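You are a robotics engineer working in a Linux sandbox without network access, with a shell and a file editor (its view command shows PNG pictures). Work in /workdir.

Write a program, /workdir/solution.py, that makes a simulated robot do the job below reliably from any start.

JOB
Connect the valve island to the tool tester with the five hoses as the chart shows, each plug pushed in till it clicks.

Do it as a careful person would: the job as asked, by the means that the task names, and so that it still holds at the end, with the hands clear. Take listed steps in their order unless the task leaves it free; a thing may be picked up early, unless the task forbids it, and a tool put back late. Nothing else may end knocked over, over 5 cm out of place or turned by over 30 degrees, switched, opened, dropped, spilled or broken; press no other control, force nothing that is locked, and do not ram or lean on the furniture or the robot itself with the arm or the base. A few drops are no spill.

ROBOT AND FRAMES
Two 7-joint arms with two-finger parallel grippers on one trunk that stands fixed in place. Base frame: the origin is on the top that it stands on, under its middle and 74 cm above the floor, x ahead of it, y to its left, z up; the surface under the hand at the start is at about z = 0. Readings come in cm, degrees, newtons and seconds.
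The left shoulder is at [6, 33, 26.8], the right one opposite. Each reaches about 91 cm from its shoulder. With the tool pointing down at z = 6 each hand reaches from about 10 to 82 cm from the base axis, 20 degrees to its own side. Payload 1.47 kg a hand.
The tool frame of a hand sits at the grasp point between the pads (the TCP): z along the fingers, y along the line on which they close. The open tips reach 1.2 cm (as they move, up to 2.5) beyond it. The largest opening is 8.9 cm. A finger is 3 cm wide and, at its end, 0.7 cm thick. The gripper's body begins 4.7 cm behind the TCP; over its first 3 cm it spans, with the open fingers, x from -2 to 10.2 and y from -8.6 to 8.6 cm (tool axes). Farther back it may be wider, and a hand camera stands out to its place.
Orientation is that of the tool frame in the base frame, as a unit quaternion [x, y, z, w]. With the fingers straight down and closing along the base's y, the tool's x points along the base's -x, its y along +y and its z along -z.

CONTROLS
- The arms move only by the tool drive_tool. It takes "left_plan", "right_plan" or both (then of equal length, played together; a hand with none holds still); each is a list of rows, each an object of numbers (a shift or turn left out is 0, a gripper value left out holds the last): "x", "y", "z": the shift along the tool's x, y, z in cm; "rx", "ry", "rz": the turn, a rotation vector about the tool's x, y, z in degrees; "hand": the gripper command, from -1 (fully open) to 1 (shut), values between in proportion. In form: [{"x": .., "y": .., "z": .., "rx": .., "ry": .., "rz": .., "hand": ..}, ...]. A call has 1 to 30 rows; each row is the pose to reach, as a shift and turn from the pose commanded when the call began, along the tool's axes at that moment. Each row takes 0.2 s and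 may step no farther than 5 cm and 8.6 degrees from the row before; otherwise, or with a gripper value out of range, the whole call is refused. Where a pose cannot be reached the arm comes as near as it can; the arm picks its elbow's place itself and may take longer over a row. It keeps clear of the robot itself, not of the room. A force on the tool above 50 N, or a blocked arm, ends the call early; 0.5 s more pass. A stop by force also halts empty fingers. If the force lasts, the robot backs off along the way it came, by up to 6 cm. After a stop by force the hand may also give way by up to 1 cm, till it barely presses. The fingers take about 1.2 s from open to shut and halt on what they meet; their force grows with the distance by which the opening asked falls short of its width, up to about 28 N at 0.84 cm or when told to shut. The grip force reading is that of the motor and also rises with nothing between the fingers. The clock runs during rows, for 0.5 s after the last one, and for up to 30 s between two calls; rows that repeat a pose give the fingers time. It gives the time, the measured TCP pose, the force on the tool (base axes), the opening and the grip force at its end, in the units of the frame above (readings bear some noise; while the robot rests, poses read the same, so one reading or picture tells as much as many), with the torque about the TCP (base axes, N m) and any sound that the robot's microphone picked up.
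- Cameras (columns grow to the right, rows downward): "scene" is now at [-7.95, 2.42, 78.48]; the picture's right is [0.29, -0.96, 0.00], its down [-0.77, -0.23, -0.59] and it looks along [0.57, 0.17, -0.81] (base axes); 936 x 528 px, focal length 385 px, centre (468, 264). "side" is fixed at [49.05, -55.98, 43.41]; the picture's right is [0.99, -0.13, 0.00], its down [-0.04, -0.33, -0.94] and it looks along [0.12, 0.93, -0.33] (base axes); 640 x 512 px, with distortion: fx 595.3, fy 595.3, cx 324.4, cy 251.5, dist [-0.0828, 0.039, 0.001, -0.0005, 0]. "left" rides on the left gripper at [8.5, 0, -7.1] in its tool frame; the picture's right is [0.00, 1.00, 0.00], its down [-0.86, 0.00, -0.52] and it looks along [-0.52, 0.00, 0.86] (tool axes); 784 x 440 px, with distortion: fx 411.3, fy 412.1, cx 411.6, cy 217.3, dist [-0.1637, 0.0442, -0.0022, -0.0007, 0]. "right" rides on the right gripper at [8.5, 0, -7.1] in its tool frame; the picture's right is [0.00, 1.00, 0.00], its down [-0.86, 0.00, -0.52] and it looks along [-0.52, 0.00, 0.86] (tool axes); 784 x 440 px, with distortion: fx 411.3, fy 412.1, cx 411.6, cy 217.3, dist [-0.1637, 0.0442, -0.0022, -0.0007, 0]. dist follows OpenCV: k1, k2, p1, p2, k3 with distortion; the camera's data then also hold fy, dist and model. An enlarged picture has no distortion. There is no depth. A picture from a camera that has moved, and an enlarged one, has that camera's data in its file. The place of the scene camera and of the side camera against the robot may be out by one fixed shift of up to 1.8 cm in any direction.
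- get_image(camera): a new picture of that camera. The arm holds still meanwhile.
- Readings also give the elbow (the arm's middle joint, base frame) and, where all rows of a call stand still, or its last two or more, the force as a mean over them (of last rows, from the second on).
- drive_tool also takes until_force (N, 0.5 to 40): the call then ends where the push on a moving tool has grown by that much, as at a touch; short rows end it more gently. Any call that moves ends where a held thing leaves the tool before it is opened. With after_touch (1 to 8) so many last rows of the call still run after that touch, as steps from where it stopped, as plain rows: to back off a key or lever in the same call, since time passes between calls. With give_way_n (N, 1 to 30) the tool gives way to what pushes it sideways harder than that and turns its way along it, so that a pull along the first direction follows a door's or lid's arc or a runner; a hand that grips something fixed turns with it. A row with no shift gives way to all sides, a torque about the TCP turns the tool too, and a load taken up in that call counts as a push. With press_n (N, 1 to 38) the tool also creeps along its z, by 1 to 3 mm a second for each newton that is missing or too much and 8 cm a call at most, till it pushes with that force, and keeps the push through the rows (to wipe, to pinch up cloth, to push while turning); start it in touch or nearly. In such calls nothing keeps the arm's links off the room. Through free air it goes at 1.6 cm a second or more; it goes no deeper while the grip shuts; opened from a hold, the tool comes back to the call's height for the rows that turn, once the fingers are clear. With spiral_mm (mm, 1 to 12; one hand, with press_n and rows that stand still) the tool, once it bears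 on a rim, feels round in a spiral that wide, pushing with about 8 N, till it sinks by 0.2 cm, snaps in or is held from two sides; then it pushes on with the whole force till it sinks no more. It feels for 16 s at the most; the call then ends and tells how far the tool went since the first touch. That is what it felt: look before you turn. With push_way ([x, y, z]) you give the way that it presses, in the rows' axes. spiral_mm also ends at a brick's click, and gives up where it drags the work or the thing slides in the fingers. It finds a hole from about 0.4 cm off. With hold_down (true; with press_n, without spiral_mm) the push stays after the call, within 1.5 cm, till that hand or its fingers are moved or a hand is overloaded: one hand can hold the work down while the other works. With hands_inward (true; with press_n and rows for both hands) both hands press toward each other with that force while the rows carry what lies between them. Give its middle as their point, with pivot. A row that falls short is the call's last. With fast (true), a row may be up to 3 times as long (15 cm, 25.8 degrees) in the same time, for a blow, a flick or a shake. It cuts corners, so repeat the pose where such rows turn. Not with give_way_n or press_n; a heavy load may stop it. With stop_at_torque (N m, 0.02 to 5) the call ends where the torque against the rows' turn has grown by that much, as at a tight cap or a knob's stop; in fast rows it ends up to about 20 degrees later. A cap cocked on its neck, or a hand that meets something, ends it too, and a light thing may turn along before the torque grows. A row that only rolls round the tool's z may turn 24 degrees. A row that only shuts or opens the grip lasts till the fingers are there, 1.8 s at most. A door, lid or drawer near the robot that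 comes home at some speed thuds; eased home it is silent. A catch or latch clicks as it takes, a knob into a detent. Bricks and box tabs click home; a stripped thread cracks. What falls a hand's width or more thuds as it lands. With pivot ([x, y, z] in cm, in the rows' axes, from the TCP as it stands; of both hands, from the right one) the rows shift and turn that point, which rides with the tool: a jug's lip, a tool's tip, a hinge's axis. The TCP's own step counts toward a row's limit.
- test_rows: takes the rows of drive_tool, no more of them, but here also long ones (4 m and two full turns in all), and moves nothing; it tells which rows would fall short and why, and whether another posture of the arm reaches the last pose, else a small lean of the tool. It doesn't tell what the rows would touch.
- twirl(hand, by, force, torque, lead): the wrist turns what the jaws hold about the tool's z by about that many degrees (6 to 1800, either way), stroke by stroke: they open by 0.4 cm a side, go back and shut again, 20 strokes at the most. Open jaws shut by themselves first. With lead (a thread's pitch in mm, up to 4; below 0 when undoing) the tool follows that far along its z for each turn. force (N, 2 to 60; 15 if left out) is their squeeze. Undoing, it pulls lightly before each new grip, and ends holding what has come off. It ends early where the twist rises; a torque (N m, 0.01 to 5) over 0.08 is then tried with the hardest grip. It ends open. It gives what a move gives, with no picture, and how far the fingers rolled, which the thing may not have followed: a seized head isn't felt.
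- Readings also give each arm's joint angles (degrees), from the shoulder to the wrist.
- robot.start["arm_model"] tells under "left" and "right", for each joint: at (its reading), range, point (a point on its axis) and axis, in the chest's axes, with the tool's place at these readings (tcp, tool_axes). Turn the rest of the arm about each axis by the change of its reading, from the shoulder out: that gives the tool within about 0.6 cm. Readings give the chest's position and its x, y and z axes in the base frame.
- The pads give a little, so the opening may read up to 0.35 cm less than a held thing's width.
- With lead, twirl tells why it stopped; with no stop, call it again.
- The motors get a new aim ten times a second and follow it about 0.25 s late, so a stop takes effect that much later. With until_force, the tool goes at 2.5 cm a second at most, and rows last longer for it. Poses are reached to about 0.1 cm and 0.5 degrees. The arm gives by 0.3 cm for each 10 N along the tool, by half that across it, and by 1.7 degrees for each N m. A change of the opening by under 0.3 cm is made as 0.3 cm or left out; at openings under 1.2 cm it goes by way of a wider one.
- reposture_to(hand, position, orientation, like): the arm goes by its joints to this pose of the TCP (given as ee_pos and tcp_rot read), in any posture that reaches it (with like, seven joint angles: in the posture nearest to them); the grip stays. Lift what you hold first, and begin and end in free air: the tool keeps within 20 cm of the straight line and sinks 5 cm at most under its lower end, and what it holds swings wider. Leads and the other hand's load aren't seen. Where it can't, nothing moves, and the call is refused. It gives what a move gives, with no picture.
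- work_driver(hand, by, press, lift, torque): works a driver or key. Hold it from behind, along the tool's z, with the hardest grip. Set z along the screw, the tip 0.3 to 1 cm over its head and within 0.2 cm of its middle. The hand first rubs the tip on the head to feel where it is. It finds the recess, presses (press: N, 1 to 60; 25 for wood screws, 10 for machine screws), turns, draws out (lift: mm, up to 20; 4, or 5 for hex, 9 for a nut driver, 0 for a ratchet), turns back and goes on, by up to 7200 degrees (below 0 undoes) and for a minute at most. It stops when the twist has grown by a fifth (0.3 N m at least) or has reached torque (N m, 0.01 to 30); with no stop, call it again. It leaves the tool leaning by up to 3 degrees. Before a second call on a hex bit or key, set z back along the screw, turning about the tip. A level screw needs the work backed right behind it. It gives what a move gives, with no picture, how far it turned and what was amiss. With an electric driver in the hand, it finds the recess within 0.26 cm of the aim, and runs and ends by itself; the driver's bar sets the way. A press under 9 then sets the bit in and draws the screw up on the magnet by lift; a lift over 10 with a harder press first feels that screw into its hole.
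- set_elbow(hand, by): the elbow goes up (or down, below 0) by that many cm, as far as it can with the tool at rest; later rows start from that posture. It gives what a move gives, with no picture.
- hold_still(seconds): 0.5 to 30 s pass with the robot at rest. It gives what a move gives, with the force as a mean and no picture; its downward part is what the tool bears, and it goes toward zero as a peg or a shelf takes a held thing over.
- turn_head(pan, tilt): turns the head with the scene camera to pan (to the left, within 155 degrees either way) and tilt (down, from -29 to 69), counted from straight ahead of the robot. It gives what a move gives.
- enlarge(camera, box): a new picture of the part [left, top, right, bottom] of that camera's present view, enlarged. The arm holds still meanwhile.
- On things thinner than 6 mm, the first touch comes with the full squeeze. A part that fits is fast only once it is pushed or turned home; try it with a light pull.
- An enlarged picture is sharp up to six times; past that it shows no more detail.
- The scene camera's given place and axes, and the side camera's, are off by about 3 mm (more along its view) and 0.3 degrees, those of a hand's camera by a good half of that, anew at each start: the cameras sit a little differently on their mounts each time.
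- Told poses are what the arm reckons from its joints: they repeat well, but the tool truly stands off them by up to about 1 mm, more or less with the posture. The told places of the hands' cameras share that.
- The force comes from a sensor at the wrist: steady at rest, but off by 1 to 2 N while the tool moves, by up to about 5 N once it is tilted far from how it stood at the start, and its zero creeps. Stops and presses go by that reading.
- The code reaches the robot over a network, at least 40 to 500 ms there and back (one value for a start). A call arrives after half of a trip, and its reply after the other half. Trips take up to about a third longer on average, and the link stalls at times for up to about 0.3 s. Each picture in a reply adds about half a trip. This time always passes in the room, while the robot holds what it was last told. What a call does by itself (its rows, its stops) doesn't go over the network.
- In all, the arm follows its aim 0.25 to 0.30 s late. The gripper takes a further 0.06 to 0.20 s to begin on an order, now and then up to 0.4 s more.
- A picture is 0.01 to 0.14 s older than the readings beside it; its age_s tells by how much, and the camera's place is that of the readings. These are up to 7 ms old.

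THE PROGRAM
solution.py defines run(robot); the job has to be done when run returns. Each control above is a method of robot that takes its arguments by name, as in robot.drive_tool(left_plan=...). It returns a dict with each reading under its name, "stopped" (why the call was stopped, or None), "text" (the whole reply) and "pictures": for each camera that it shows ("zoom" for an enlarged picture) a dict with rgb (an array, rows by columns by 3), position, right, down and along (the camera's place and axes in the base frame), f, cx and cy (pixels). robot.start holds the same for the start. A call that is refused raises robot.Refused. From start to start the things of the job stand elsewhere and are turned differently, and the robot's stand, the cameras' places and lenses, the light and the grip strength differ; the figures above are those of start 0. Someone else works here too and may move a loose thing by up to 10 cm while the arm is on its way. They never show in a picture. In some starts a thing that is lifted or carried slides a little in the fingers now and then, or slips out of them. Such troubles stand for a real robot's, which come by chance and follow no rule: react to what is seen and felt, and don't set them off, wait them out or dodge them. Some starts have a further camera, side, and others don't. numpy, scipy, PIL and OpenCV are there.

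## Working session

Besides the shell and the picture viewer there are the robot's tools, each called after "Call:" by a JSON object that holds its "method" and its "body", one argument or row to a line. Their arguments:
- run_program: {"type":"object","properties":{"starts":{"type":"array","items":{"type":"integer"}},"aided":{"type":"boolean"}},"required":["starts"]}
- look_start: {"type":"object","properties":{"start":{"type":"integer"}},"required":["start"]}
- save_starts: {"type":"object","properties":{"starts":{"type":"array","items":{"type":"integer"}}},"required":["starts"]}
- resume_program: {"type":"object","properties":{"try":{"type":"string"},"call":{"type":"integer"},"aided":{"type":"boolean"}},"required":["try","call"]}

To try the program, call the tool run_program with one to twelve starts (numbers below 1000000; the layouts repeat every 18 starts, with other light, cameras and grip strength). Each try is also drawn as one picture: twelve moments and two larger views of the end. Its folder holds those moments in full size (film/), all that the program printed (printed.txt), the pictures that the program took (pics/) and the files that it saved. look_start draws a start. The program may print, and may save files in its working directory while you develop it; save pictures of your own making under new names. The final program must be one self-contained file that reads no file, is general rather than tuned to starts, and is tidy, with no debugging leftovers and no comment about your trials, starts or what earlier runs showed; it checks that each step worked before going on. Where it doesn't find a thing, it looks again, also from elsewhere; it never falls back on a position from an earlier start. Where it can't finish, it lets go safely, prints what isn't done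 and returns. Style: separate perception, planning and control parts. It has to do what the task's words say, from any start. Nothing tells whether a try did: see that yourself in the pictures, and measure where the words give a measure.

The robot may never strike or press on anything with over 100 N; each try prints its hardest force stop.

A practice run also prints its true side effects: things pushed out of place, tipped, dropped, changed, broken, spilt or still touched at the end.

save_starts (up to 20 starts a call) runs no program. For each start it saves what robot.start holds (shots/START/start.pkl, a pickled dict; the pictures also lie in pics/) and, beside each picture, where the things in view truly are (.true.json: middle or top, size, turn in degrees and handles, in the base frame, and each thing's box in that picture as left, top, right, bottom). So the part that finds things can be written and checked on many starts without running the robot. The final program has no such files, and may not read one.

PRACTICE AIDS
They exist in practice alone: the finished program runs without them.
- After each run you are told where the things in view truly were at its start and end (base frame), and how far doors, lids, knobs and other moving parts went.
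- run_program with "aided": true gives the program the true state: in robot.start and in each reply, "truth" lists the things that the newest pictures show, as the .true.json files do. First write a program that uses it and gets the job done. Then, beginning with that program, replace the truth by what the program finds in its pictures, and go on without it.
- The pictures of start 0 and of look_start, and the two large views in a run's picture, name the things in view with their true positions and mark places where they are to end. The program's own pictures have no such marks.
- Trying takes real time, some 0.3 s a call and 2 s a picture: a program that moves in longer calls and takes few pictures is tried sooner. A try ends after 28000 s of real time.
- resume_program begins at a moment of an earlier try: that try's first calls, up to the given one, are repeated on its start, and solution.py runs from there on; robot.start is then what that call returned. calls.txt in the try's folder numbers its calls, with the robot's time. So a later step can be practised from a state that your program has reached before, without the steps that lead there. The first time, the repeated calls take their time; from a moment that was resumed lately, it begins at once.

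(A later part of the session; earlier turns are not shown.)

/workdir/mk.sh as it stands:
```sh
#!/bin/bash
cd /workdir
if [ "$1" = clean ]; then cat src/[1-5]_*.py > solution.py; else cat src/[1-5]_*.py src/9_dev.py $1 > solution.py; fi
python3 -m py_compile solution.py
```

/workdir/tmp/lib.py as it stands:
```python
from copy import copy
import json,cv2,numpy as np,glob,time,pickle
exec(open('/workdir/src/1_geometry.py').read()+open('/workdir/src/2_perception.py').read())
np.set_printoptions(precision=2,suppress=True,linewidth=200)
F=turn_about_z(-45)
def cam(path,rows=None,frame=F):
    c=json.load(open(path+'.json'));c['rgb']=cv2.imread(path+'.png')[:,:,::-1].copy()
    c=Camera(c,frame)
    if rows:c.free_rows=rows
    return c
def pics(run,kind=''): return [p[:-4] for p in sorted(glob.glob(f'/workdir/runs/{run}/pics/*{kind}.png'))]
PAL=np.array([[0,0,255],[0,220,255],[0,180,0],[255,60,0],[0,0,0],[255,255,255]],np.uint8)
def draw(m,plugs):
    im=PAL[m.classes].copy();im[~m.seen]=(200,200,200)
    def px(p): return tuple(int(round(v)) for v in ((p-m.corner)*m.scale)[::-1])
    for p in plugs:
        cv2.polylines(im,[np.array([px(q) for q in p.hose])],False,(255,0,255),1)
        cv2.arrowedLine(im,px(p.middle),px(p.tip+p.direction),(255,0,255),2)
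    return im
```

Call:
{"method": "run_program", "body": {
  "starts": [108806,651836,502587,71530,977191,668832,147845,265143,745717,741947,689541,74780]
}}

```text
start 108806: the program ran to its end; ended at 792 s after 527 calls; force stops 0; side effects: none; picture: runs/036_start108806/film.png
truly, at the start (base frame, cm): blue hose middle [56.0, 27.0, 0.4]; blue hose plug middle [39.7, 11.1, 0.7], turned 134.0 degrees; blue hose plug middle [72.5, 42.9, 0.7], turned 134.0 degrees; green hose middle [49.0, 27.8, 0.4]; green hose plug middle [34.0, 10.5, 0.7], turned -41.0 degrees; green hose plug middle [64.0, 45.0, 0.7], turned 139.0 degrees; red hose middle [64.6, 21.1, 0.4]; red hose plug middle [49.0, 4.3, 0.7], turned 137.0 degrees; red hose plug middle [80.2, 37.7, 0.7], turned 137.0 degrees; yellow hose middle [44.1, 31.0, 0.4]; yellow hose plug middle [29.0, 13.9, 0.7], turned -42.0 degrees; yellow hose plug middle [59.4, 48.0, 0.7], turned -42.0 degrees; black hose middle [56.1, 18.3, 0.4]; black hose plug middle [41.1, 1.1, 0.7], turned -41.0 degrees; black hose plug middle [71.4, 35.3, 0.7], turned 139.0 degrees; air line chart middle [31.3, 53.8, 16.8], turned 50.0 degrees
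truly, at the end (base frame, cm): blue hose middle [53.2, 27.7, 2.8]; blue hose plug middle [36.2, 25.1, 4.2], turned -132.0 degrees; blue hose plug middle [55.0, 43.9, 4.2], turned 31.0 degrees; green hose middle [53.1, 25.8, 3.0]; green hose plug middle [38.7, 27.6, 4.1], turned 56.0 degrees; green hose plug middle [52.4, 41.3, 4.2], turned 53.0 degrees; red hose middle [58.2, 32.8, 2.2]; red hose plug middle [41.3, 30.2, 4.2], turned -134.0 degrees; red hose plug middle [60.1, 48.9, 4.2], turned -131.0 degrees; yellow hose middle [60.2, 34.4, 3.4]; yellow hose plug middle [43.8, 32.7, 4.1], turned -156.0 degrees; yellow hose plug middle [62.6, 51.5, 4.1], turned 50.0 degrees; black hose middle [59.4, 31.9, 2.3]; black hose plug middle [46.4, 35.2, 4.1], turned 153.0 degrees; black hose plug middle [57.5, 46.4, 4.2], turned 50.0 degrees; air line chart middle [31.3, 53.8, 16.8], turned 50.0 degrees
All five hoses are connected as the chart shows.

start 651836: the program ran to its end; ended at 593 s after 462 calls; force stops 0; side effects: none; picture: runs/036_start651836/film.png
truly, at the start (base frame, cm): blue hose middle [40.0, 24.6, 0.4]; blue hose plug middle [24.0, 8.3, 0.7], turned 135.0 degrees; blue hose plug middle [56.1, 40.8, 0.7], turned 135.0 degrees; green hose middle [42.2, 20.0, 0.4]; green hose plug middle [26.8, 3.1, 0.7], turned -43.0 degrees; green hose plug middle [57.7, 36.7, 0.7], turned 137.0 degrees; red hose middle [63.8, 17.6, 0.4]; red hose plug middle [47.7, 1.5, 0.7], turned 135.0 degrees; red hose plug middle [80.1, 33.7, 0.7], turned 135.0 degrees; yellow hose middle [51.6, 16.2, 0.6]; yellow hose plug middle [35.2, 0.4, 0.7], turned 132.0 degrees; yellow hose plug middle [66.1, 33.5, 0.7], turned 134.0 degrees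; black hose middle [57.5, 20.5, 0.5]; black hose plug middle [43.2, 2.7, 0.7], turned -40.0 degrees; black hose plug middle [73.6, 36.7, 0.7], turned -49.0 degrees; air line chart middle [31.6, 49.0, 16.8], turned 45.0 degrees
truly, at the end (base frame, cm): blue hose middle [49.1, 23.2, 3.7]; blue hose plug middle [32.6, 21.5, 4.2], turned 45.0 degrees; blue hose plug middle [51.5, 40.3, 4.1], turned 66.0 degrees; green hose middle [49.5, 22.2, 3.1]; green hose plug middle [35.2, 24.1, 4.1], turned 51.0 degrees; green hose plug middle [48.9, 37.8, 4.1], turned 60.0 degrees; red hose middle [54.0, 28.3, 2.9]; red hose plug middle [37.8, 26.6, 4.1], turned 58.0 degrees; red hose plug middle [56.5, 45.4, 4.2], turned 58.0 degrees; yellow hose middle [56.5, 30.8, 3.1]; yellow hose plug middle [40.3, 29.1, 4.1], turned 66.0 degrees; yellow hose plug middle [59.1, 48.0, 4.2], turned 50.0 degrees; black hose middle [57.3, 29.9, 2.0]; black hose plug middle [42.8, 31.7, 4.2], turned -134.0 degrees; black hose plug middle [54.0, 42.9, 4.2], turned 36.0 degrees; air line chart middle [31.6, 49.0, 16.8], turned 45.0 degrees
All five hoses are connected as the chart shows.

start 502587: the program ran to its end; ended at 793 s after 533 calls; force stops 0; side effects: none; picture: runs/036_start502587/film.png
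truly, at the start (base frame, cm): blue hose middle [55.1, 19.1, 0.4]; blue hose plug middle [41.5, 0.8, 0.7], turned -40.0 degrees; blue hose plug middle [65.5, 39.0, 0.7], turned -19.0 degrees; green hose middle [51.0, 36.8, 0.4]; green hose plug middle [37.0, 19.1, 0.7], turned 148.0 degrees; green hose plug middle [66.9, 53.0, 0.7], turned 136.0 degrees; red hose middle [57.7, 11.5, 0.4]; red hose plug middle [41.5, -4.7, 0.7], turned 135.0 degrees; red hose plug middle [73.9, 27.5, 0.7], turned 135.0 degrees; yellow hose middle [44.7, 25.6, 0.5]; yellow hose plug middle [33.2, 5.8, 0.7], turned -33.0 degrees; yellow hose plug middle [56.8, 45.0, 0.8], turned -14.0 degrees; black hose middle [59.6, 27.5, 0.5]; black hose plug middle [41.8, 13.2, 0.7], turned 133.0 degrees; black hose plug middle [78.2, 40.6, 0.7], turned 125.0 degrees; air line chart middle [30.8, 53.6, 16.8], turned 58.0 degrees
truly, at the end (base frame, cm): blue hose middle [52.4, 26.8, 2.6]; blue hose plug middle [36.2, 25.1, 4.1], turned 55.0 degrees; blue hose plug middle [55.0, 43.8, 4.1], turned 65.0 degrees; green hose middle [53.1, 25.8, 3.1]; green hose plug middle [38.7, 27.6, 4.1], turned 57.0 degrees; green hose plug middle [52.5, 41.3, 4.1], turned 56.0 degrees; red hose middle [58.2, 32.8, 2.2]; red hose plug middle [41.3, 30.2, 4.2], turned -118.0 degrees; red hose plug middle [60.1, 48.9, 4.2], turned -135.0 degrees; yellow hose middle [60.2, 34.4, 3.2]; yellow hose plug middle [43.9, 32.7, 4.1], turned -149.0 degrees; yellow hose plug middle [62.6, 51.5, 4.2], turned 47.0 degrees; black hose middle [59.3, 31.8, 2.4]; black hose plug middle [46.4, 35.2, 4.1], turned 58.0 degrees; black hose plug middle [57.5, 46.4, 4.1], turned 55.0 degrees; air line chart middle [30.8, 53.6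, 16.8], turned 58.0 degrees
All five hoses are connected as the chart shows.

start 71530: the program ran to its end; ended at 697 s after 555 calls; force stops 0; side effects: none; picture: runs/036_start71530/film.png
truly, at the start (base frame, cm): blue hose middle [51.9, 31.9, 0.4]; blue hose plug middle [38.0, 13.8, 0.7], turned -39.0 degrees; blue hose plug middle [63.5, 51.4, 0.7], turned -27.0 degrees; green hose middle [53.3, 38.5, 0.7]; green hose plug middle [34.4, 25.5, 0.7], turned 125.0 degrees; green hose plug middle [71.9, 51.9, 0.8], turned 120.0 degrees; red hose middle [61.6, 17.8, 0.4]; red hose plug middle [44.8, 2.3, 0.7], turned 132.0 degrees; red hose plug middle [78.6, 33.1, 0.7], turned 132.0 degrees; yellow hose middle [63.2, 35.4, 0.4]; yellow hose plug middle [46.3, 20.0, 0.7], turned -48.0 degrees; yellow hose plug middle [80.2, 50.7, 0.7], turned -48.0 degrees; black hose middle [58.3, 23.1, 0.4]; black hose plug middle [43.0, 6.1, 0.7], turned -42.0 degrees; black hose plug middle [73.6, 40.0, 0.7], turned 138.0 degrees; air line chart middle [27.0, 57.0, 16.8], turned 30.0 degrees
truly, at the end (base frame, cm): blue hose middle [56.1, 30.3, 3.3]; blue hose plug middle [39.7, 28.6, 4.2], turned 50.0 degrees; blue hose plug middle [58.5, 47.4, 4.1], turned 59.0 degrees; green hose middle [56.7, 29.3, 3.5]; green hose plug middle [42.3, 31.1, 4.1], turned 50.0 degrees; green hose plug middle [56.0, 44.8, 4.1], turned 103.0 degrees; red hose middle [61.7, 36.4, 2.1]; red hose plug middle [44.8, 33.7, 4.2], turned 4.0 degrees; red hose plug middle [63.6, 52.5, 4.2], turned -133.0 degrees; yellow hose middle [63.7, 37.9, 3.1]; yellow hose plug middle [47.4, 36.2, 4.1], turned -149.0 degrees; yellow hose plug middle [66.2, 55.0,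 4.2], turned 48.0 degrees; black hose middle [63.0, 35.5, 2.3]; black hose plug middle [49.9, 38.7, 4.1], turned -147.0 degrees; black hose plug middle [61.1, 50.0, 4.2], turned 47.0 degrees; air line chart middle [27.0, 57.0, 16.8], turned 30.0 degrees
All five hoses are connected as the chart shows.

start 977191: the program ran to its end; ended at 698 s after 534 calls; force stops 0; side effects: none; picture: runs/036_start977191/film.png
truly, at the start (base frame, cm): blue hose middle [57.1, 26.9, 0.4]; blue hose plug middle [41.2, 10.4, 0.7], turned -47.0 degrees; blue hose plug middle [72.9, 43.4, 0.7], turned 135.0 degrees; green hose middle [52.8, 33.1, 0.4]; green hose plug middle [36.8, 17.1, 0.7], turned 140.0 degrees; green hose plug middle [69.6, 48.4, 0.7], turned -43.0 degrees; red hose middle [64.8, 22.2, 0.4]; red hose plug middle [49.2, 5.5, 0.7], turned 137.0 degrees; red hose plug middle [80.5, 38.8, 0.7], turned 137.0 degrees; yellow hose middle [56.1, 36.0, 0.7]; yellow hose plug middle [45.2, 15.9, 0.8], turned -35.0 degrees; yellow hose plug middle [68.4, 55.3, 0.7], turned -35.0 degrees; black hose middle [59.9, 24.6, 0.4]; black hose plug middle [44.4, 7.9, 0.7], turned -43.0 degrees; black hose plug middle [75.6, 41.3, 0.7], turned 137.0 degrees; air line chart middle [30.2, 54.0, 16.8], turned 65.0 degrees
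truly, at the end (base frame, cm): blue hose middle [56.8, 31.2, 2.6]; blue hose plug middle [39.7, 28.6, 4.2], turned -133.0 degrees; blue hose plug middle [58.5, 47.4, 4.2], turned 41.0 degrees; green hose middle [57.9, 30.7, 3.0]; green hose plug middle [42.3, 31.1, 4.2], turned 38.0 degrees; green hose plug middle [56.0, 44.9, 4.2], turned -127.0 degrees; red hose middle [61.8, 36.4, 2.2]; red hose plug middle [44.8, 33.7, 4.2], turned 24.0 degrees; red hose plug middle [63.6, 52.5, 4.2], turned -133.0 degrees; yellow hose middle [64.4, 38.8, 3.0]; yellow hose plug middle [47.4, 36.2, 4.2], turned 36.0 degrees; yellow hose plug middle [66.1, 55.0, 4.2], turned -133.0 degrees; black hose middle [64.4, 37.0, 2.2]; black hose plug middle [49.9, 38.8, 4.2], turned 30.0 degrees; black hose plug middle [61.1, 50.0, 4.2], turned -132.0 degrees; air line chart middle [30.2, 54.0, 16.8], turned 65.0 degrees
All five hoses are connected as the chart shows.

start 668832: the program ran to its end; ended at 915 s after 658 calls; force stops 0; side effects: none; picture: runs/036_start668832/film.png
truly, at the start (base frame, cm): blue hose middle [59.8, 29.6, 0.4]; blue hose plug middle [43.7, 13.4, 0.7], turned 135.0 degrees; blue hose plug middle [76.0, 45.7, 0.7], turned 135.0 degrees; green hose middle [51.6, 33.8, 0.4]; green hose plug middle [34.2, 18.9, 0.8], turned 166.0 degrees; green hose plug middle [68.2, 49.5, 0.7], turned 134.0 degrees; red hose middle [61.1, 17.4, 0.4]; red hose plug middle [43.9, 2.4, 0.7], turned 131.0 degrees; red hose plug middle [78.4, 32.4, 0.7], turned 131.0 degrees; yellow hose middle [42.2, 25.9, 0.6]; yellow hose plug middle [28.9, 7.3, 0.7], turned 145.0 degrees; yellow hose plug middle [55.9, 44.2, 0.7], turned 142.0 degrees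; black hose middle [61.2, 26.4, 0.4]; black hose plug middle [45.2, 10.2, 0.7], turned -46.0 degrees; black hose plug middle [77.5, 42.5, 0.7], turned 135.0 degrees; air line chart middle [32.5, 54.1, 16.8], turned 58.0 degrees
truly, at the end (base frame, cm): blue hose middle [53.3, 27.6, 2.9]; blue hose plug middle [36.2, 25.1, 4.2], turned -134.0 degrees; blue hose plug middle [55.0, 43.9, 4.2], turned 33.0 degrees; green hose middle [53.1, 25.8, 3.3]; green hose plug middle [38.7, 27.6, 4.1], turned 52.0 degrees; green hose plug middle [52.4, 41.3, 4.2], turned 64.0 degrees; red hose middle [58.3, 32.8, 2.2]; red hose plug middle [41.3, 30.2, 4.2], turned -130.0 degrees; red hose plug middle [60.1, 48.9, 4.2], turned -131.0 degrees; yellow hose middle [60.2, 34.4, 3.2]; yellow hose plug middle [43.8, 32.7, 4.1], turned -164.0 degrees; yellow hose plug middle [62.6, 51.5, 4.1], turned 50.0 degrees; black hose middle [59.4, 31.9, 2.3]; black hose plug middle [46.4, 35.2, 4.1], turned 112.0 degrees; black hose plug middle [57.6, 46.4, 4.2], turned 51.0 degrees; air line chart middle [32.5, 54.1, 16.8], turned 58.0 degrees
All five hoses are connected as the chart shows.

start 147845: the program ran to its end; ended at 872 s after 541 calls; force stops 0; side effects: none; picture: runs/036_start147845/film.png
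truly, at the start (base frame, cm): blue hose middle [53.4, 24.9, 0.4]; blue hose plug middle [37.4, 8.5, 0.7], turned 135.0 degrees; blue hose plug middle [69.6, 41.1, 0.7], turned 135.0 degrees; green hose middle [49.0, 35.7, 0.4]; green hose plug middle [34.1, 18.4, 0.7], turned -41.0 degrees; green hose plug middle [64.0, 52.9, 0.7], turned 139.0 degrees; red hose middle [58.9, 15.7, 0.4]; red hose plug middle [43.4, -1.1, 0.7], turned 137.0 degrees; red hose plug middle [74.5, 32.4, 0.7], turned 137.0 degrees; yellow hose middle [57.0, 33.5, 0.4]; yellow hose plug middle [40.2, 18.0, 0.7], turned -48.0 degrees; yellow hose plug middle [74.0, 48.7, 0.7], turned -48.0 degrees; black hose middle [59.4, 21.9, 0.4]; black hose plug middle [43.4, 5.5, 0.7], turned -45.0 degrees; black hose plug middle [75.5, 38.1, 0.7], turned 135.0 degrees; air line chart middle [27.4, 54.5, 16.8], turned 48.0 degrees
truly, at the end (base frame, cm): blue hose middle [53.3, 27.7, 2.7]; blue hose plug middle [36.2, 25.1, 4.2], turned -132.0 degrees; blue hose plug middle [55.0, 43.9, 4.2], turned 20.0 degrees; green hose middle [53.1, 25.8, 3.1]; green hose plug middle [38.7, 27.6, 4.1], turned 54.0 degrees; green hose plug middle [52.4, 41.3, 4.1], turned 61.0 degrees; red hose middle [58.2, 32.8, 2.1]; red hose plug middle [41.3, 30.2, 4.2], turned -123.0 degrees; red hose plug middle [60.0, 48.9, 4.2], turned -132.0 degrees; yellow hose middle [60.2, 34.4, 3.1]; yellow hose plug middle [43.9, 32.7, 4.1], turned -152.0 degrees; yellow hose plug middle [62.6, 51.5, 4.2], turned 47.0 degrees; black hose middle [60.9, 33.5, 2.1]; black hose plug middle [46.4, 35.2, 4.2], turned -130.0 degrees; black hose plug middle [57.5, 46.4, 4.2], turned -127.0 degrees; air line chart middle [27.4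, 54.5, 16.8], turned 48.0 degrees
All five hoses are connected as the chart shows.

start 265143: the program ran to its end; ended at 1771 s after 1317 calls; force stops 0; side effects: none; picture: runs/036_start265143/film.png
truly, at the start (base frame, cm): blue hose middle [59.3, 29.1, 0.4]; blue hose plug middle [43.2, 12.8, 0.7], turned 135.0 degrees; blue hose plug middle [75.4, 45.2, 0.7], turned 135.0 degrees; green hose middle [52.8, 38.2, 0.5]; green hose plug middle [38.0, 21.0, 0.8], turned 166.0 degrees; green hose plug middle [69.6, 53.5, 0.7], turned 131.0 degrees; red hose middle [59.4, 16.5, 0.4]; red hose plug middle [43.0, 0.5, 0.7], turned 133.0 degrees; red hose plug middle [75.7, 32.5, 0.7], turned 135.0 degrees; yellow hose middle [41.9, 29.0, 0.5]; yellow hose plug middle [24.8, 13.8, 0.7], turned -51.0 degrees; yellow hose plug middle [57.3, 45.8, 0.8], turned -15.0 degrees; black hose middle [62.3, 23.5, 0.4]; black hose plug middle [47.2, 6.3, 0.7], turned 140.0 degrees; black hose plug middle [77.6, 40.4, 0.7], turned 139.0 degrees; air line chart middle [35.1, 58.2, 16.8], turned 41.0 degrees
truly, at the end (base frame, cm): blue hose middle [53.4, 27.7, 2.6]; blue hose plug middle [36.2, 25.1, 4.2], turned -129.0 degrees; blue hose plug middle [55.0, 43.8, 4.2], turned -2.0 degrees; green hose middle [54.3, 27.1, 3.4]; green hose plug middle [38.7, 27.6, 4.2], turned -133.0 degrees; green hose plug middle [52.4, 41.3, 4.2], turned -91.0 degrees; red hose middle [58.2, 32.8, 2.0]; red hose plug middle [41.3, 30.2, 4.2], turned -119.0 degrees; red hose plug middle [60.1, 48.9, 4.2], turned -130.0 degrees; yellow hose middle [60.7, 31.8, 3.0]; yellow hose plug middle [52.6, 12.0, 1.1], turned 161.0 degrees; yellow hose plug middle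 [62.6, 51.5, 4.2], turned -137.0 degrees; black hose middle [60.2, 32.6, 2.6]; black hose plug middle [46.4, 35.2, 4.2], turned 47.0 degrees; black hose plug middle [57.6, 46.4, 4.2], turned 62.0 degrees
Not done (it took too many steps). Hoses not connected at both ends: yellow.

start 745717: the program ran to its end; ended at 689 s after 515 calls; force stops 0; side effects: none; picture: runs/036_start745717/film.png
truly, at the start (base frame, cm): blue hose middle [47.5, 30.2, 0.5]; blue hose plug middle [38.8, 9.3, 0.7], turned -15.0 degrees; blue hose plug middle [60.3, 49.0, 0.7], turned -41.0 degrees; green hose middle [46.3, 26.6, 0.4]; green hose plug middle [30.0, 10.9, 0.7], turned 137.0 degrees; green hose plug middle [64.0, 40.9, 0.7], turned 130.0 degrees; red hose middle [63.6, 23.8, 0.4]; red hose plug middle [47.4, 7.8, 0.7], turned 134.0 degrees; red hose plug middle [80.0, 39.8, 0.7], turned 134.0 degrees; yellow hose middle [54.3, 26.7, 0.5]; yellow hose plug middle [34.9, 14.9, 1.2], turned 116.0 degrees; yellow hose plug middle [69.8, 42.9, 0.7], turned 146.0 degrees; black hose middle [61.2, 26.4, 0.4]; black hose plug middle [45.2, 10.2, 0.7], turned -46.0 degrees; black hose plug middle [77.5, 42.5, 0.7], turned 135.0 degrees; air line chart middle [33.6, 55.1, 16.8], turned 56.0 degrees
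truly, at the end (base frame, cm): blue hose middle [53.2, 27.6, 2.6]; blue hose plug middle [36.2, 25.1, 4.2], turned 11.0 degrees; blue hose plug middle [55.0, 43.8, 4.1], turned -126.0 degrees; green hose middle [53.1, 25.9, 3.1]; green hose plug middle [38.7, 27.6, 4.1], turned 53.0 degrees; green hose plug middle [52.4, 41.3, 4.1], turned 63.0 degrees; red hose middle [58.3, 32.9, 2.2]; red hose plug middle [41.3, 30.2, 4.2], turned -119.0 degrees; red hose plug middle [60.1, 49.0, 4.2], turned -131.0 degrees; yellow hose middle [60.9, 35.2, 3.2]; yellow hose plug middle [43.8, 32.7, 4.2], turned 36.0 degrees; yellow hose plug middle [62.6, 51.5, 4.2], turned -133.0 degrees; black hose middle [59.3, 31.8, 2.4]; black hose plug middle [46.4, 35.2, 4.1], turned 57.0 degrees; black hose plug middle [57.5, 46.4, 4.2], turned 55.0 degrees; air line chart middle [33.6, 55.1, 16.8], turned 56.0 degrees
All five hoses are connected as the chart shows.

start 741947: the program ran to its end; ended at 809 s after 547 calls; force stops 0; side effects: none; picture: runs/036_start741947/film.png
truly, at the start (base frame, cm): blue hose middle [48.3, 28.4, 0.6]; blue hose plug middle [37.9, 8.0, 0.7], turned 151.0 degrees; blue hose plug middle [59.3, 48.5, 0.7], turned 147.0 degrees; green hose middle [52.4, 35.4, 0.4]; green hose plug middle [37.4, 18.4, 0.7], turned 142.0 degrees; green hose plug middle [68.5, 51.5, 0.7], turned 136.0 degrees; red hose middle [62.2, 20.6, 0.4]; red hose plug middle [47.1, 3.4, 0.7], turned 138.0 degrees; red hose plug middle [77.4, 37.6, 0.7], turned 138.0 degrees; yellow hose middle [54.9, 32.7, 0.5]; yellow hose plug middle [38.5, 16.8, 0.8], turned 155.0 degrees; yellow hose plug middle [70.8, 49.1, 0.7], turned 138.0 degrees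; black hose middle [60.0, 26.1, 0.4]; black hose plug middle [44.6, 9.2, 0.7], turned -43.0 degrees; black hose plug middle [75.5, 42.8, 0.7], turned 137.0 degrees; air line chart middle [31.2, 54.9, 16.8], turned 63.0 degrees
truly, at the end (base frame, cm): blue hose middle [53.2, 27.6, 2.8]; blue hose plug middle [36.2, 25.1, 4.2], turned -123.0 degrees; blue hose plug middle [55.0, 43.8, 4.2], turned -136.0 degrees; green hose middle [53.1, 25.8, 3.2]; green hose plug middle [38.7, 27.6, 4.1], turned 53.0 degrees; green hose plug middle [52.4, 41.3, 4.1], turned 62.0 degrees; red hose middle [58.2, 32.8, 2.2]; red hose plug middle [41.3, 30.2, 4.2], turned -127.0 degrees; red hose plug middle [60.1, 48.9, 4.2], turned -132.0 degrees; yellow hose middle [60.2, 34.4, 3.2]; yellow hose plug middle [43.9, 32.7, 4.1], turned -149.0 degrees; yellow hose plug middle [62.6, 51.5, 4.2], turned 47.0 degrees; black hose middle [59.4, 31.9, 2.3]; black hose plug middle [46.4, 35.2, 4.1], turned 71.0 degrees; black hose plug middle [57.5, 46.4, 4.1], turned 54.0 degrees; air line chart middle [31.2, 54.9, 16.8], turned 63.0 degrees
All five hoses are connected as the chart shows.

start 689541: the program ran to its end; ended at 571 s after 435 calls; force stops 0; side effects: red hose a on the floor; red hose b on the floor; picture: runs/036_start689541/film.png
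truly, at the start (base frame, cm): blue hose middle [58.4, 29.3, 0.4]; blue hose plug middle [42.3, 13.0, 0.7], turned 136.0 degrees; blue hose plug middle [74.6, 45.4, 0.7], turned 135.0 degrees; green hose middle [50.2, 34.3, 0.4]; green hose plug middle [32.7, 19.9, 0.7], turned -60.0 degrees; green hose plug middle [63.6, 52.4, 0.7], turned -28.0 degrees; red hose middle [55.3, 19.3, 0.5]; red hose plug middle [36.8, 5.9, 0.7], turned 129.0 degrees; red hose plug middle [74.4, 31.7, 0.7], turned 122.0 degrees; yellow hose middle [47.8, 28.2, 0.4]; yellow hose plug middle [29.9, 14.0, 0.7], turned -51.0 degrees; yellow hose plug middle [65.8, 42.4, 0.7], turned -55.0 degrees; black hose middle [56.5, 18.0, 0.4]; black hose plug middle [42.6, -0.2, 0.7], turned -42.0 degrees; black hose plug middle [69.6, 36.8, 0.7], turned 145.0 degrees; air line chart middle [37.3, 54.9, 16.8], turned 45.0 degrees
truly, at the end (base frame, cm): blue hose middle [53.2, 27.6, 2.9]; blue hose plug middle [36.2, 25.1, 4.2], turned -46.0 degrees; blue hose plug middle [55.0, 43.9, 4.2], turned -131.0 degrees; green hose middle [40.2, 25.7, 0.4]; green hose plug middle [24.5, 9.1, 0.7], turned -42.0 degrees; green hose plug middle [56.0, 42.2, 0.7], turned 157.0 degrees; red hose middle [30.8, -30.2, -73.6]; red hose plug middle [42.9, -48.5, -73.3], turned -134.0 degrees; red hose plug middle [24.4, -8.6, -73.3], turned -167.0 degrees; yellow hose middle [60.2, 34.4, 3.3]; yellow hose plug middle [43.8, 32.7, 4.1], turned -152.0 degrees; yellow hose plug middle [62.6, 51.5, 4.1], turned 49.0 degrees; black hose middle [59.4, 31.9, 2.3]; black hose plug middle [46.4, 35.2, 4.1], turned 65.0 degrees; black hose plug middle [57.6, 46.4, 4.1], turned 59.0 degrees; air line chart middle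 [37.3, 54.9, 16.8], turned 45.0 degrees
Not done (no loose plug can be taken). Hoses not connected at both ends: red, green.

start 74780: the program ran to its end; ended at 698 s after 543 calls; force stops 0; side effects: none; picture: runs/036_start74780/film.png
truly, at the start (base frame, cm): blue hose middle [58.4, 29.3, 0.4]; blue hose plug middle [42.3, 13.0, 0.7], turned -45.0 degrees; blue hose plug middle [74.6, 45.4, 0.7], turned -45.0 degrees; green hose middle [50.7, 36.8, 0.4]; green hose plug middle [33.8, 21.4, 0.7], turned 131.0 degrees; green hose plug middle [67.7, 52.0, 0.7], turned 132.0 degrees; red hose middle [52.9, 23.6, 0.6]; red hose plug middle [42.0, 3.7, 0.7], turned 141.0 degrees; red hose plug middle [57.8, 45.5, 0.8], turned 154.0 degrees; yellow hose middle [53.2, 29.9, 0.4]; yellow hose plug middle [37.6, 13.2, 0.7], turned -43.0 degrees; yellow hose plug middle [68.9, 46.4, 0.7], turned -44.0 degrees; black hose middle [65.8, 23.3, 0.4]; black hose plug middle [50.4, 6.4, 0.7], turned 136.0 degrees; black hose plug middle [80.6, 40.7, 0.7], turned 142.0 degrees; air line chart middle [30.7, 46.8, 16.8], turned 47.0 degrees
truly, at the end (base frame, cm): blue hose middle [53.3, 27.6, 3.1]; blue hose plug middle [36.2, 25.1, 4.2], turned -131.0 degrees; blue hose plug middle [55.0, 43.9, 4.2], turned -96.0 degrees; green hose middle [53.2, 25.8, 3.5]; green hose plug middle [38.8, 27.6, 4.1], turned 55.0 degrees; green hose plug middle [52.4, 41.3, 4.2], turned 62.0 degrees; red hose middle [57.7, 31.9, 3.0]; red hose plug middle [41.3, 30.1, 4.1], turned -151.0 degrees; red hose plug middle [60.1, 48.9, 4.2], turned 48.0 degrees; yellow hose middle [60.2, 34.4, 3.3]; yellow hose plug middle [43.8, 32.7, 4.1], turned -163.0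 degrees; yellow hose plug middle [62.6, 51.5, 4.1], turned 49.0 degrees; black hose middle [59.3, 31.8, 2.3]; black hose plug middle [46.4, 35.2, 4.1], turned 54.0 degrees; black hose plug middle [57.6, 46.4, 4.1], turned 65.0 degrees; air line chart middle [30.7, 46.8, 16.8], turned 47.0 degrees
All five hoses are connected as the chart shows.
```

```bash
cd /workdir; ls runs/036_start265143 runs/036_start689541; ls runs/036_start689541/pics | wc -l; ls runs/036_start689541/pics | head -30; cat tmp/sv.py; head -c 1500 runs/036_start689541/calls.txt; cat src/9_dev.py
```

```text
runs/036_start265143:
calls.txt
film
film.png
pics
printed.txt
solution.py

runs/036_start689541:
calls.txt
film
film.png
pics
printed.txt
solution.py
118
000_left.json
000_left.png
000_right.json
000_right.png
000_scene.json
000_scene.png
000_side.json
000_side.png
010_left.json
010_left.png
012_left.json
012_left.png
015_left.json
015_left.png
017_left.json
017_left.png
019_zoom.json
019_zoom.png
022_zoom.json
022_zoom.png
024_zoom.json
024_zoom.png
026_zoom.json
026_zoom.png
029_left.json
029_left.png
032_left.json
032_left.png
035_left.json
035_left.png
# sheet of survey pictures of runs: sv.py cols width run[:from:to] ...
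import sys
exec(open('/workdir/tmp/lib.py').read())
sys.path.insert(0,'/workdir/tmp');from sheet import sheet
fs=[]
for a in sys.argv[3:]:
    r,*k=a.split(':')
    f=[p+'.png' for p in pics(r,'left') if json.load(open(p+'.json'))['position'][2]>47 and int(p[-9:-5].strip('/'))>20]
    print(r,len(f));fs+=f[slice(*map(int,k))] if k else f
sheet([cv2.imread(f)[:330] for f in fs],'/workdir/tmp/s.jpg',int(sys.argv[1]),int(sys.argv[2]),labels=[f.split('/')[3][9:]+':'+f[-12:-9] for f in fs])
1 1.9 s reposture_to
2 3.8 s reposture_to
3 5.7 s reposture_to
4 7.6 s reposture_to
5 8.9 s drive_tool
6 13.8 s reposture_to
7 15.5 s reposture_to
8 15.7 s get_image
9 17.1 s reposture_to
10 17.3 s get_image
11 19.0 s reposture_to
12 19.1 s get_image
13 20.7 s reposture_to
14 20.8 s get_image
15 23.3 s reposture_to
16 23.4 s enlarge
17 25.3 s reposture_to
18 25.4 s enlarge
19 28.6 s reposture_to
20 28.8 s enlarge
21 29.9 s reposture_to
22 30.0 s enlarge
23 31.8 s reposture_to
24 32.0 s get_image
25 34.4 s drive_tool
26 36.1 s reposture_to
27 36.2 s get_image
28 40.0 s reposture_to
29 40.1 s get_image
30 41.8 s drive_tool
31 43.1 s drive_tool
32 45.5 s drive_tool
33 46.3 s drive_tool
34 47.6 s drive_tool
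35 48.7 s drive_tool
36 49.9 s reposture_to
37 51.0 s reposture_to
38 52.1 s reposture_to
39 53.2 s reposture_to
40 54.3 s reposture_to
41 55.5 s reposture_to
42 56.6 s reposture_to
43 57.8 s reposture_to
44 58.9 s reposture_to
45 60.0 s reposture_to
46 61.1 s reposture_to
47 62.2 s reposture_to
48 63.4 s reposture_to
49 64.6 s reposture_to
50 66.0 s reposture_to
51 67.5 s reposture_to
52 68.5 s reposture_to
53 70.9 s drive_tool
54 72.0 s drive_tool
55 73.1 s drive_tool
56 74.6 s drive_tool
57 76.1 s drive_tool
58 80.5 s reposture_to
59 80.6 s get_image
60 84.0 s reposture_to
61 84.2 s get_image
62 85.5 s drive_tool
63 86.8 s drive_tool
64 89.1 s drive_tool
65 90.0 s drive_tool
66 91.5 s drive_tool
67 92.6 s drive_tool
68 93.8 s reposture_to
69 94.9 s reposture_to
70 96.1 s re

# ---- development harness ----
import time as _t, pickle as _pk
np.set_printoptions(precision=2, suppress=True, linewidth=220)
_log = open('log.txt', 'w')
def LOG(*a):
    print(*a, file=_log, flush=True)
class _Spy:
    def __init__(s, r):
        s._r = r; s.start = r.start; s.Refused = r.Refused; s.n = 0; s.job = None
    def __getattr__(s, name):
        f = getattr(s._r, name)
        def g(**kw):
            import sys
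            who = []; fr = sys._getframe(1)
            while fr and len(who) < 4: who.append(fr.f_code.co_name); fr = fr.f_back
            who = '<'.join(w for w in who if w not in ('drive', 'reposture'))
            try: r = f(**kw)
            except s.Refused as e:
                s.n += 1; LOG(s.n, 'REFUSED', name, who, e); raise
            s.n += 1
            for t in r.get('truth') or []:
                if 'chart' in str(t.get('name', t)): LOG('   CHART', {k: v for k, v in t.items() if k not in ('name', 'box', 'corners')})
            if 'left_ee_pos' in r and name not in ('get_image', 'enlarge'):
                F = turn_about_z(-45); R = F.T @ Rotation.from_quat(r['left_tcp_rot']).as_matrix()
                std = ('time', 'chest', 'head ', 'left_', 'right_', 'left joints', 'right joints')
                LOG(s.n, r['time'], who, 'p', np.array(r['left_ee_pos']) @ F, 'h%.0f' % heading_of(R[:, 0]), 'F', np.array(r.get('left_mean force', r['left_wrist_force'])) @ F,
                    'w', r['left_width'], 'q', [int(v) for v in r['left_joint angles']] if name == 'reposture_to' or 'follow' in who else '', *[l for l in r['text'].split('\n') if not l.startswith(std)])
            else: LOG(s.n, name, who)
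            return r
        return g
def _wrap(owner, name, show):
    get = (lambda: owner[name]) if isinstance(owner, dict) else (lambda: getattr(owner, name))
    f = get()
    def g(*a, **k):
        r = f(*a, **k); show(r, *a); return r
    if isinstance(owner, dict): owner[name] = g
    else: setattr(owner, name, g)
_PAL = np.array([[0,0,255],[0,220,255],[0,180,0],[255,60,0],[0,0,0],[255,255,255]], np.uint8)
def _show_plugs(r, m, colour, *a):
    LOG('   plugs', COLOURS[colour], [(p.middle.round(2).tolist(), round(heading_of(p.direction)), len(p.hose), round(p.covered, 1)) for p in r])
_wrap(TableMap, 'plugs', _show_plugs)
_wrap(globals(), 'find_port_row', lambda r, *a: LOG('   row', None if r is None else r[[0, 4]].ravel()))
_wrap(globals(), 'refine_port_row', lambda r, *a: LOG('   fine', None if r is None else r[[0, 4]].ravel()))
_wrap(globals(), 'read_chart', lambda r, *a: LOG('   chart', list(r)))
_wrap(globals(), 'match_chart', lambda r, l, ports: LOG('   wiring', r and {COLOURS[c]: [ports.index(p) for p in v] for c, v in r.items()}))
_wrap(globals(), 'held_tip', lambda r, *a: LOG('   held tip', r))
def _pre(owner, name, show):
    f = owner[name] if isinstance(owner, dict) else getattr(owner, name)
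    def g(*a, **k):
        show(*a); return f(*a, **k)
    if isinstance(owner, dict): owner[name] = g
    else: setattr(owner, name, g)
_pre(Job, 'take', lambda j, g: LOG('## take', COLOURS[g.plug.colour], g.spot, 'r%.1f h%.0f' % (g.reach, g.heading), 'roll%.0f' % g.roll if g.roll else '', 'HOIST' if g.hoisted else ''))
_wrap(Job, 'look_again', lambda g, j, g0: LOG('   again', g.spot - g0.spot, 'dh %.1f' % (g.heading - g0.heading)))
_pre(Job, 'connect', lambda j, t, g, p, *a: LOG('   port', j.bench.ports.index(p), p.place))
_wrap(Job, 'connect', lambda r, j, *a: LOG('   aim', j.aim_errors[a[2]]))
_pre(Job, 'see_slide', lambda j, t: LOG('   tip', t))
_wrap(globals(), 'push_home', lambda r, a, t, h: LOG('   pushed', bool(r[0]), '%.2f' % r[1], a.pose.apply(t) - h))
_wrap(globals(), 'plan_lanes', lambda r, *a: LOG('   lanes', {COLOURS[c]: round(float(v), 1) for c, v in r.items()}))
_init = Setback.__init__
def _sb(self, *a): _init(self, *a); LOG('   SETBACK', *a)
Setback.__init__ = _sb
_run = run
def run(robot):
    try: _run(_Spy(robot))
    except Exception:
        import traceback; LOG(traceback.format_exc()); print('CRASH', traceback.format_exc()[-150:])
_wrap(globals(), 'table_edges', lambda r, *a: LOG('   edges', r))
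_pre(Job, 'shift', lambda j, g: LOG('## shift', np.array(g.shift), g.turn))
_wrap(Job, 'inspect', lambda r, *a: LOG('## gaps', [round(float(v), 2) for v in r.values()]))
_pre(Job, 'reseat', lambda j, p, g: LOG('## reseat', j.bench.ports.index(p), g))
_wrap(globals(), 'mount_error', lambda r, *a: LOG('## mount', r))
```

```bash
cd /workdir && python3 tmp/sv.py 3 600 036_start689541:0:15
```

```text
036_start689541 21
```

View /workdir/tmp/s.jpg

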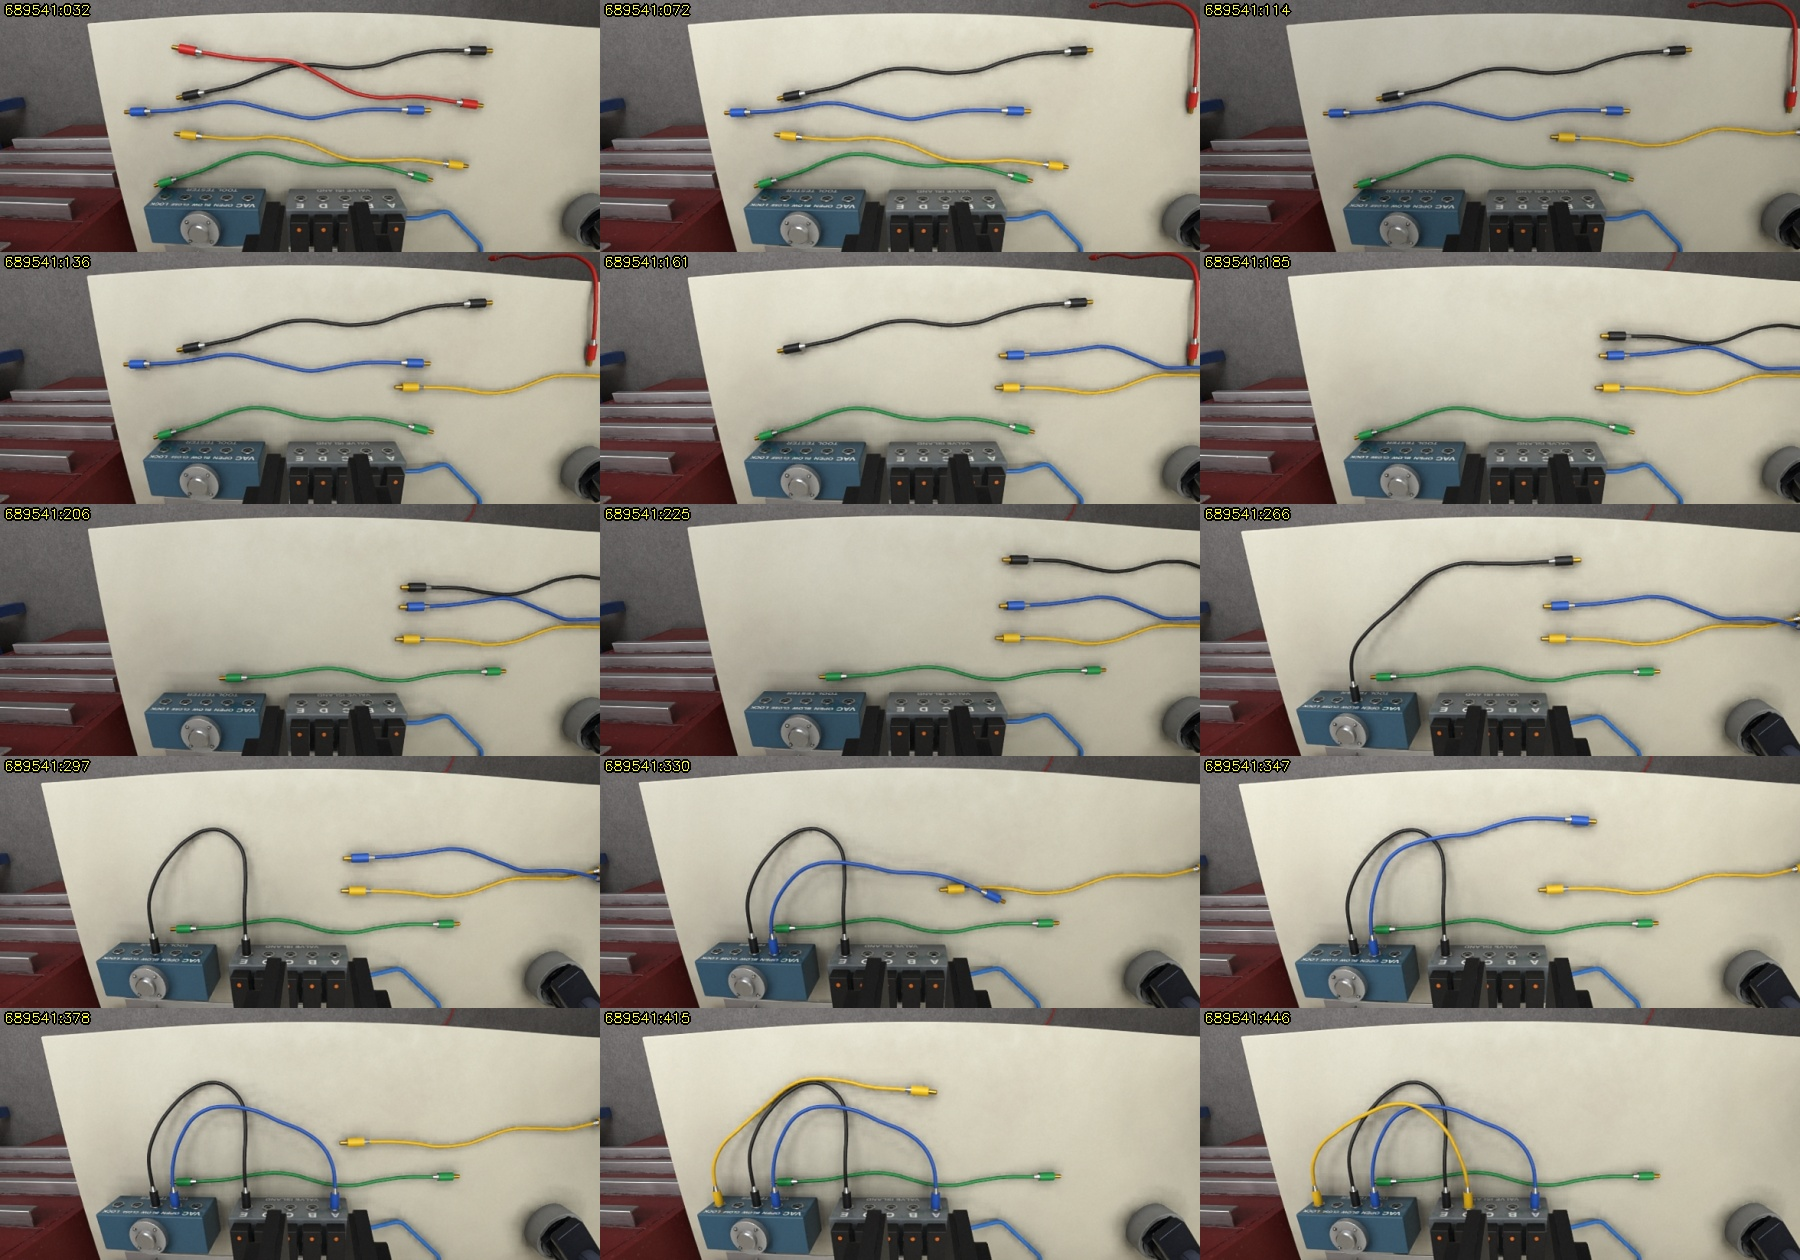

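```bash
cd /workdir && cat > solution.py <<'E'
import numpy as np
def run(robot):
    s = robot.start
    c, n = np.cos(np.radians(-45)), np.sin(np.radians(-45))
    F = np.array([[c, -n, 0], [n, c, 0], [0, 0, 1]])
    print(np.array(s['left_ee_pos']) @ F, s['left_width'])
    for cam in ('side', 'scene', 'left'):
        try: robot.get_image(camera=cam)
        except robot.Refused as e: print(e)
E
cp solution.py tmp/peek.py; cat tmp/res.py; cat tmp/lib.py
```

```text
# res.py RUN CALL [steps]: writes tmp/x3.py, which rebuilds the job's state at that call, and builds
import re,sys,pickle,subprocess,numpy as np
run,call=sys.argv[1],int(sys.argv[2]);steps=int(sys.argv[3]) if len(sys.argv)>3 else 90
s=open(f'/workdir/runs/{run}/log.txt').read();s=s[:re.search(rf'\n{call+1} ',s).start()]
num=lambda t:[float(v) for v in re.findall(r'-?\d+\.?\d*(?:e-?\d+)?',t.replace('float64',''))]
fine=sorted([num(x) for x in re.findall(r'   fine \[(.*)\]',s)],key=lambda r:r[1])
conn=[int(b[0]) for b in s.split('\n   port ')[1:] if 'pushed True' in b]
st=pickle.load(open(f'/workdir/shots/{int(run.split("start")[1])%18}/start.pkl','rb'))
lanes=re.findall(r'   lanes (.*)',s)[-1]
open('/workdir/tmp/x3.py','w').write(f'''
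MOST_STEPS={steps}
_ji=Job.__init__
def _resume(self,robot):
    robot.start={{'arm_model':{st['arm_model']!r},**robot.start,'pictures':{{'scene':{{'position':{list(map(float,st['pictures']['scene']['position']))}}},'left':None,'right':None}}}}
    _ji(self,robot)
    self.arm.mount_error=np.array({num(re.search(r'## mount (.*)',s)[1])})
    self.bench=Bench([[Port(p) for p in np.linspace(r[:3],r[3:],5)] for r in {fine}],np.array([27.6,-19,0]))
    self.bench.front,self.bench.end={num(re.search(r'   edges (.*)',s)[1])}
    P=self.bench.ports
    self.wiring={{COLOURS.index(c):[P[i] for i in v] for c,v in dict(blue=[6,0],green=[5,1],red=[8,2],yellow=[9,3],black=[7,4]).items()}}
    self.connected={{P[i] for i in {conn}}};self.seated=set(self.connected)
    self.lanes={{COLOURS.index(c):v for c,v in {lanes}.items()}}
    self.aim_errors=dict.fromkeys(P,np.array({num((re.findall(r'   aim (.*)',s) or ['-0.1 0 -0.08'])[-1])}))
Job.__init__=_resume
''')
subprocess.run(['/workdir/mk.sh','tmp/x3.py'])
from copy import copy
import json,cv2,numpy as np,glob,time,pickle
exec(open('/workdir/src/1_geometry.py').read()+open('/workdir/src/2_perception.py').read())
np.set_printoptions(precision=2,suppress=True,linewidth=200)
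F=turn_about_z(-45)
def cam(path,rows=None,frame=F):
    c=json.load(open(path+'.json'));c['rgb']=cv2.imread(path+'.png')[:,:,::-1].copy()
    c=Camera(c,frame)
    if rows:c.free_rows=rows
    return c
def pics(run,kind=''): return [p[:-4] for p in sorted(glob.glob(f'/workdir/runs/{run}/pics/*{kind}.png'))]
PAL=np.array([[0,0,255],[0,220,255],[0,180,0],[255,60,0],[0,0,0],[255,255,255]],np.uint8)
def draw(m,plugs):
    im=PAL[m.classes].copy();im[~m.seen]=(200,200,200)
    def px(p): return tuple(int(round(v)) for v in ((p-m.corner)*m.scale)[::-1])
    for p in plugs:
        cv2.polylines(im,[np.array([px(q) for q in p.hose])],False,(255,0,255),1)
        cv2.arrowedLine(im,px(p.middle),px(p.tip+p.direction),(255,0,255),2)
    return im
```

Call:
{"method": "resume_program", "body": {
  "try": "036_start689541",
  "call": 41
}}

```text
start 689541: the program ran to its end; ended at 56 s after 3 calls; force stops 0; side effects: red hose is still touched; picture: runs/037_start689541/film.png
truly, at the start (base frame, cm): blue hose middle [58.4, 29.3, 0.4]; blue hose plug middle [42.3, 13.0, 0.7], turned 136.0 degrees; blue hose plug middle [74.6, 45.4, 0.7], turned 135.0 degrees; green hose middle [50.2, 34.3, 0.4]; green hose plug middle [32.7, 19.9, 0.7], turned -60.0 degrees; green hose plug middle [63.6, 52.4, 0.7], turned -28.0 degrees; red hose middle [55.3, 19.3, 0.5]; red hose plug middle [36.8, 5.9, 0.7], turned 129.0 degrees; red hose plug middle [74.4, 31.7, 0.7], turned 122.0 degrees; yellow hose middle [47.8, 28.2, 0.4]; yellow hose plug middle [29.9, 14.0, 0.7], turned -51.0 degrees; yellow hose plug middle [65.8, 42.4, 0.7], turned -55.0 degrees; black hose middle [56.5, 18.0, 0.4]; black hose plug middle [42.6, -0.2, 0.7], turned -42.0 degrees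; black hose plug middle [69.6, 36.8, 0.7], turned 145.0 degrees; air line chart middle [37.3, 54.9, 16.8], turned 45.0 degrees
truly, at the end (base frame, cm): blue hose middle [58.4, 29.3, 0.4]; blue hose plug middle [42.3, 13.0, 0.7], turned 136.0 degrees; blue hose plug middle [74.6, 45.4, 0.7], turned 135.0 degrees; green hose middle [50.2, 34.3, 0.4]; green hose plug middle [32.7, 19.9, 0.7], turned -60.0 degrees; green hose plug middle [63.6, 52.4, 0.7], turned -28.0 degrees; red hose middle [46.2, 13.3, 26.9]; red hose plug middle [37.3, 5.3, 42.5], turned 144.0 degrees; red hose plug middle [49.4, 14.5, 4.6], turned 169.0 degrees; yellow hose middle [47.8, 28.2, 0.4]; yellow hose plug middle [29.9, 14.0, 0.7], turned -51.0 degrees; yellow hose plug middle [65.8, 42.4, 0.7], turned -55.0 degrees; black hose middle [56.2, 18.1, 0.4]; black hose plug middle [42.6, -0.4, 0.7], turned -39.0 degrees; black hose plug middle [69.5, 36.7, 0.7], turned 152.0 degrees
[22.39407176 34.18861287 44.19      ] 0.52
```

Call:
{"method": "resume_program", "body": {
  "try": "036_start689541",
  "call": 45
}}

```text
start 689541: the program ran to its end; ended at 61 s after 3 calls; force stops 0; side effects: red hose is still touched; picture: runs/038_start689541/film.png
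truly, at the start (base frame, cm): blue hose middle [58.4, 29.3, 0.4]; blue hose plug middle [42.3, 13.0, 0.7], turned 136.0 degrees; blue hose plug middle [74.6, 45.4, 0.7], turned 135.0 degrees; green hose middle [50.2, 34.3, 0.4]; green hose plug middle [32.7, 19.9, 0.7], turned -60.0 degrees; green hose plug middle [63.6, 52.4, 0.7], turned -28.0 degrees; red hose middle [55.3, 19.3, 0.5]; red hose plug middle [36.8, 5.9, 0.7], turned 129.0 degrees; red hose plug middle [74.4, 31.7, 0.7], turned 122.0 degrees; yellow hose middle [47.8, 28.2, 0.4]; yellow hose plug middle [29.9, 14.0, 0.7], turned -51.0 degrees; yellow hose plug middle [65.8, 42.4, 0.7], turned -55.0 degrees; black hose middle [56.5, 18.0, 0.4]; black hose plug middle [42.6, -0.2, 0.7], turned -42.0 degrees; black hose plug middle [69.6, 36.8, 0.7], turned 145.0 degrees; air line chart middle [37.3, 54.9, 16.8], turned 45.0 degrees
truly, at the end (base frame, cm): blue hose middle [58.4, 29.3, 0.4]; blue hose plug middle [42.3, 13.0, 0.7], turned 136.0 degrees; blue hose plug middle [74.6, 45.4, 0.7], turned 135.0 degrees; green hose middle [50.2, 34.3, 0.4]; green hose plug middle [32.7, 19.9, 0.7], turned -60.0 degrees; green hose plug middle [63.6, 52.4, 0.7], turned -28.0 degrees; red hose middle [42.2, 7.5, 21.8]; red hose plug middle [30.5, -3.6, 35.5], turned 145.0 degrees; red hose plug middle [51.6, 13.6, 2.2], turned 166.0 degrees; yellow hose middle [47.8, 28.2, 0.4]; yellow hose plug middle [29.9, 14.0, 0.7], turned -51.0 degrees; yellow hose plug middle [65.8, 42.4, 0.7], turned -55.0 degrees; black hose middle [56.1, 18.1, 0.4]; black hose plug middle [42.6, -0.4, 0.7], turned -38.0 degrees; black hose plug middle [69.5, 36.7, 0.7], turned 145.0 degrees
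[23.85071173 23.08703641 37.16      ] 0.52
```

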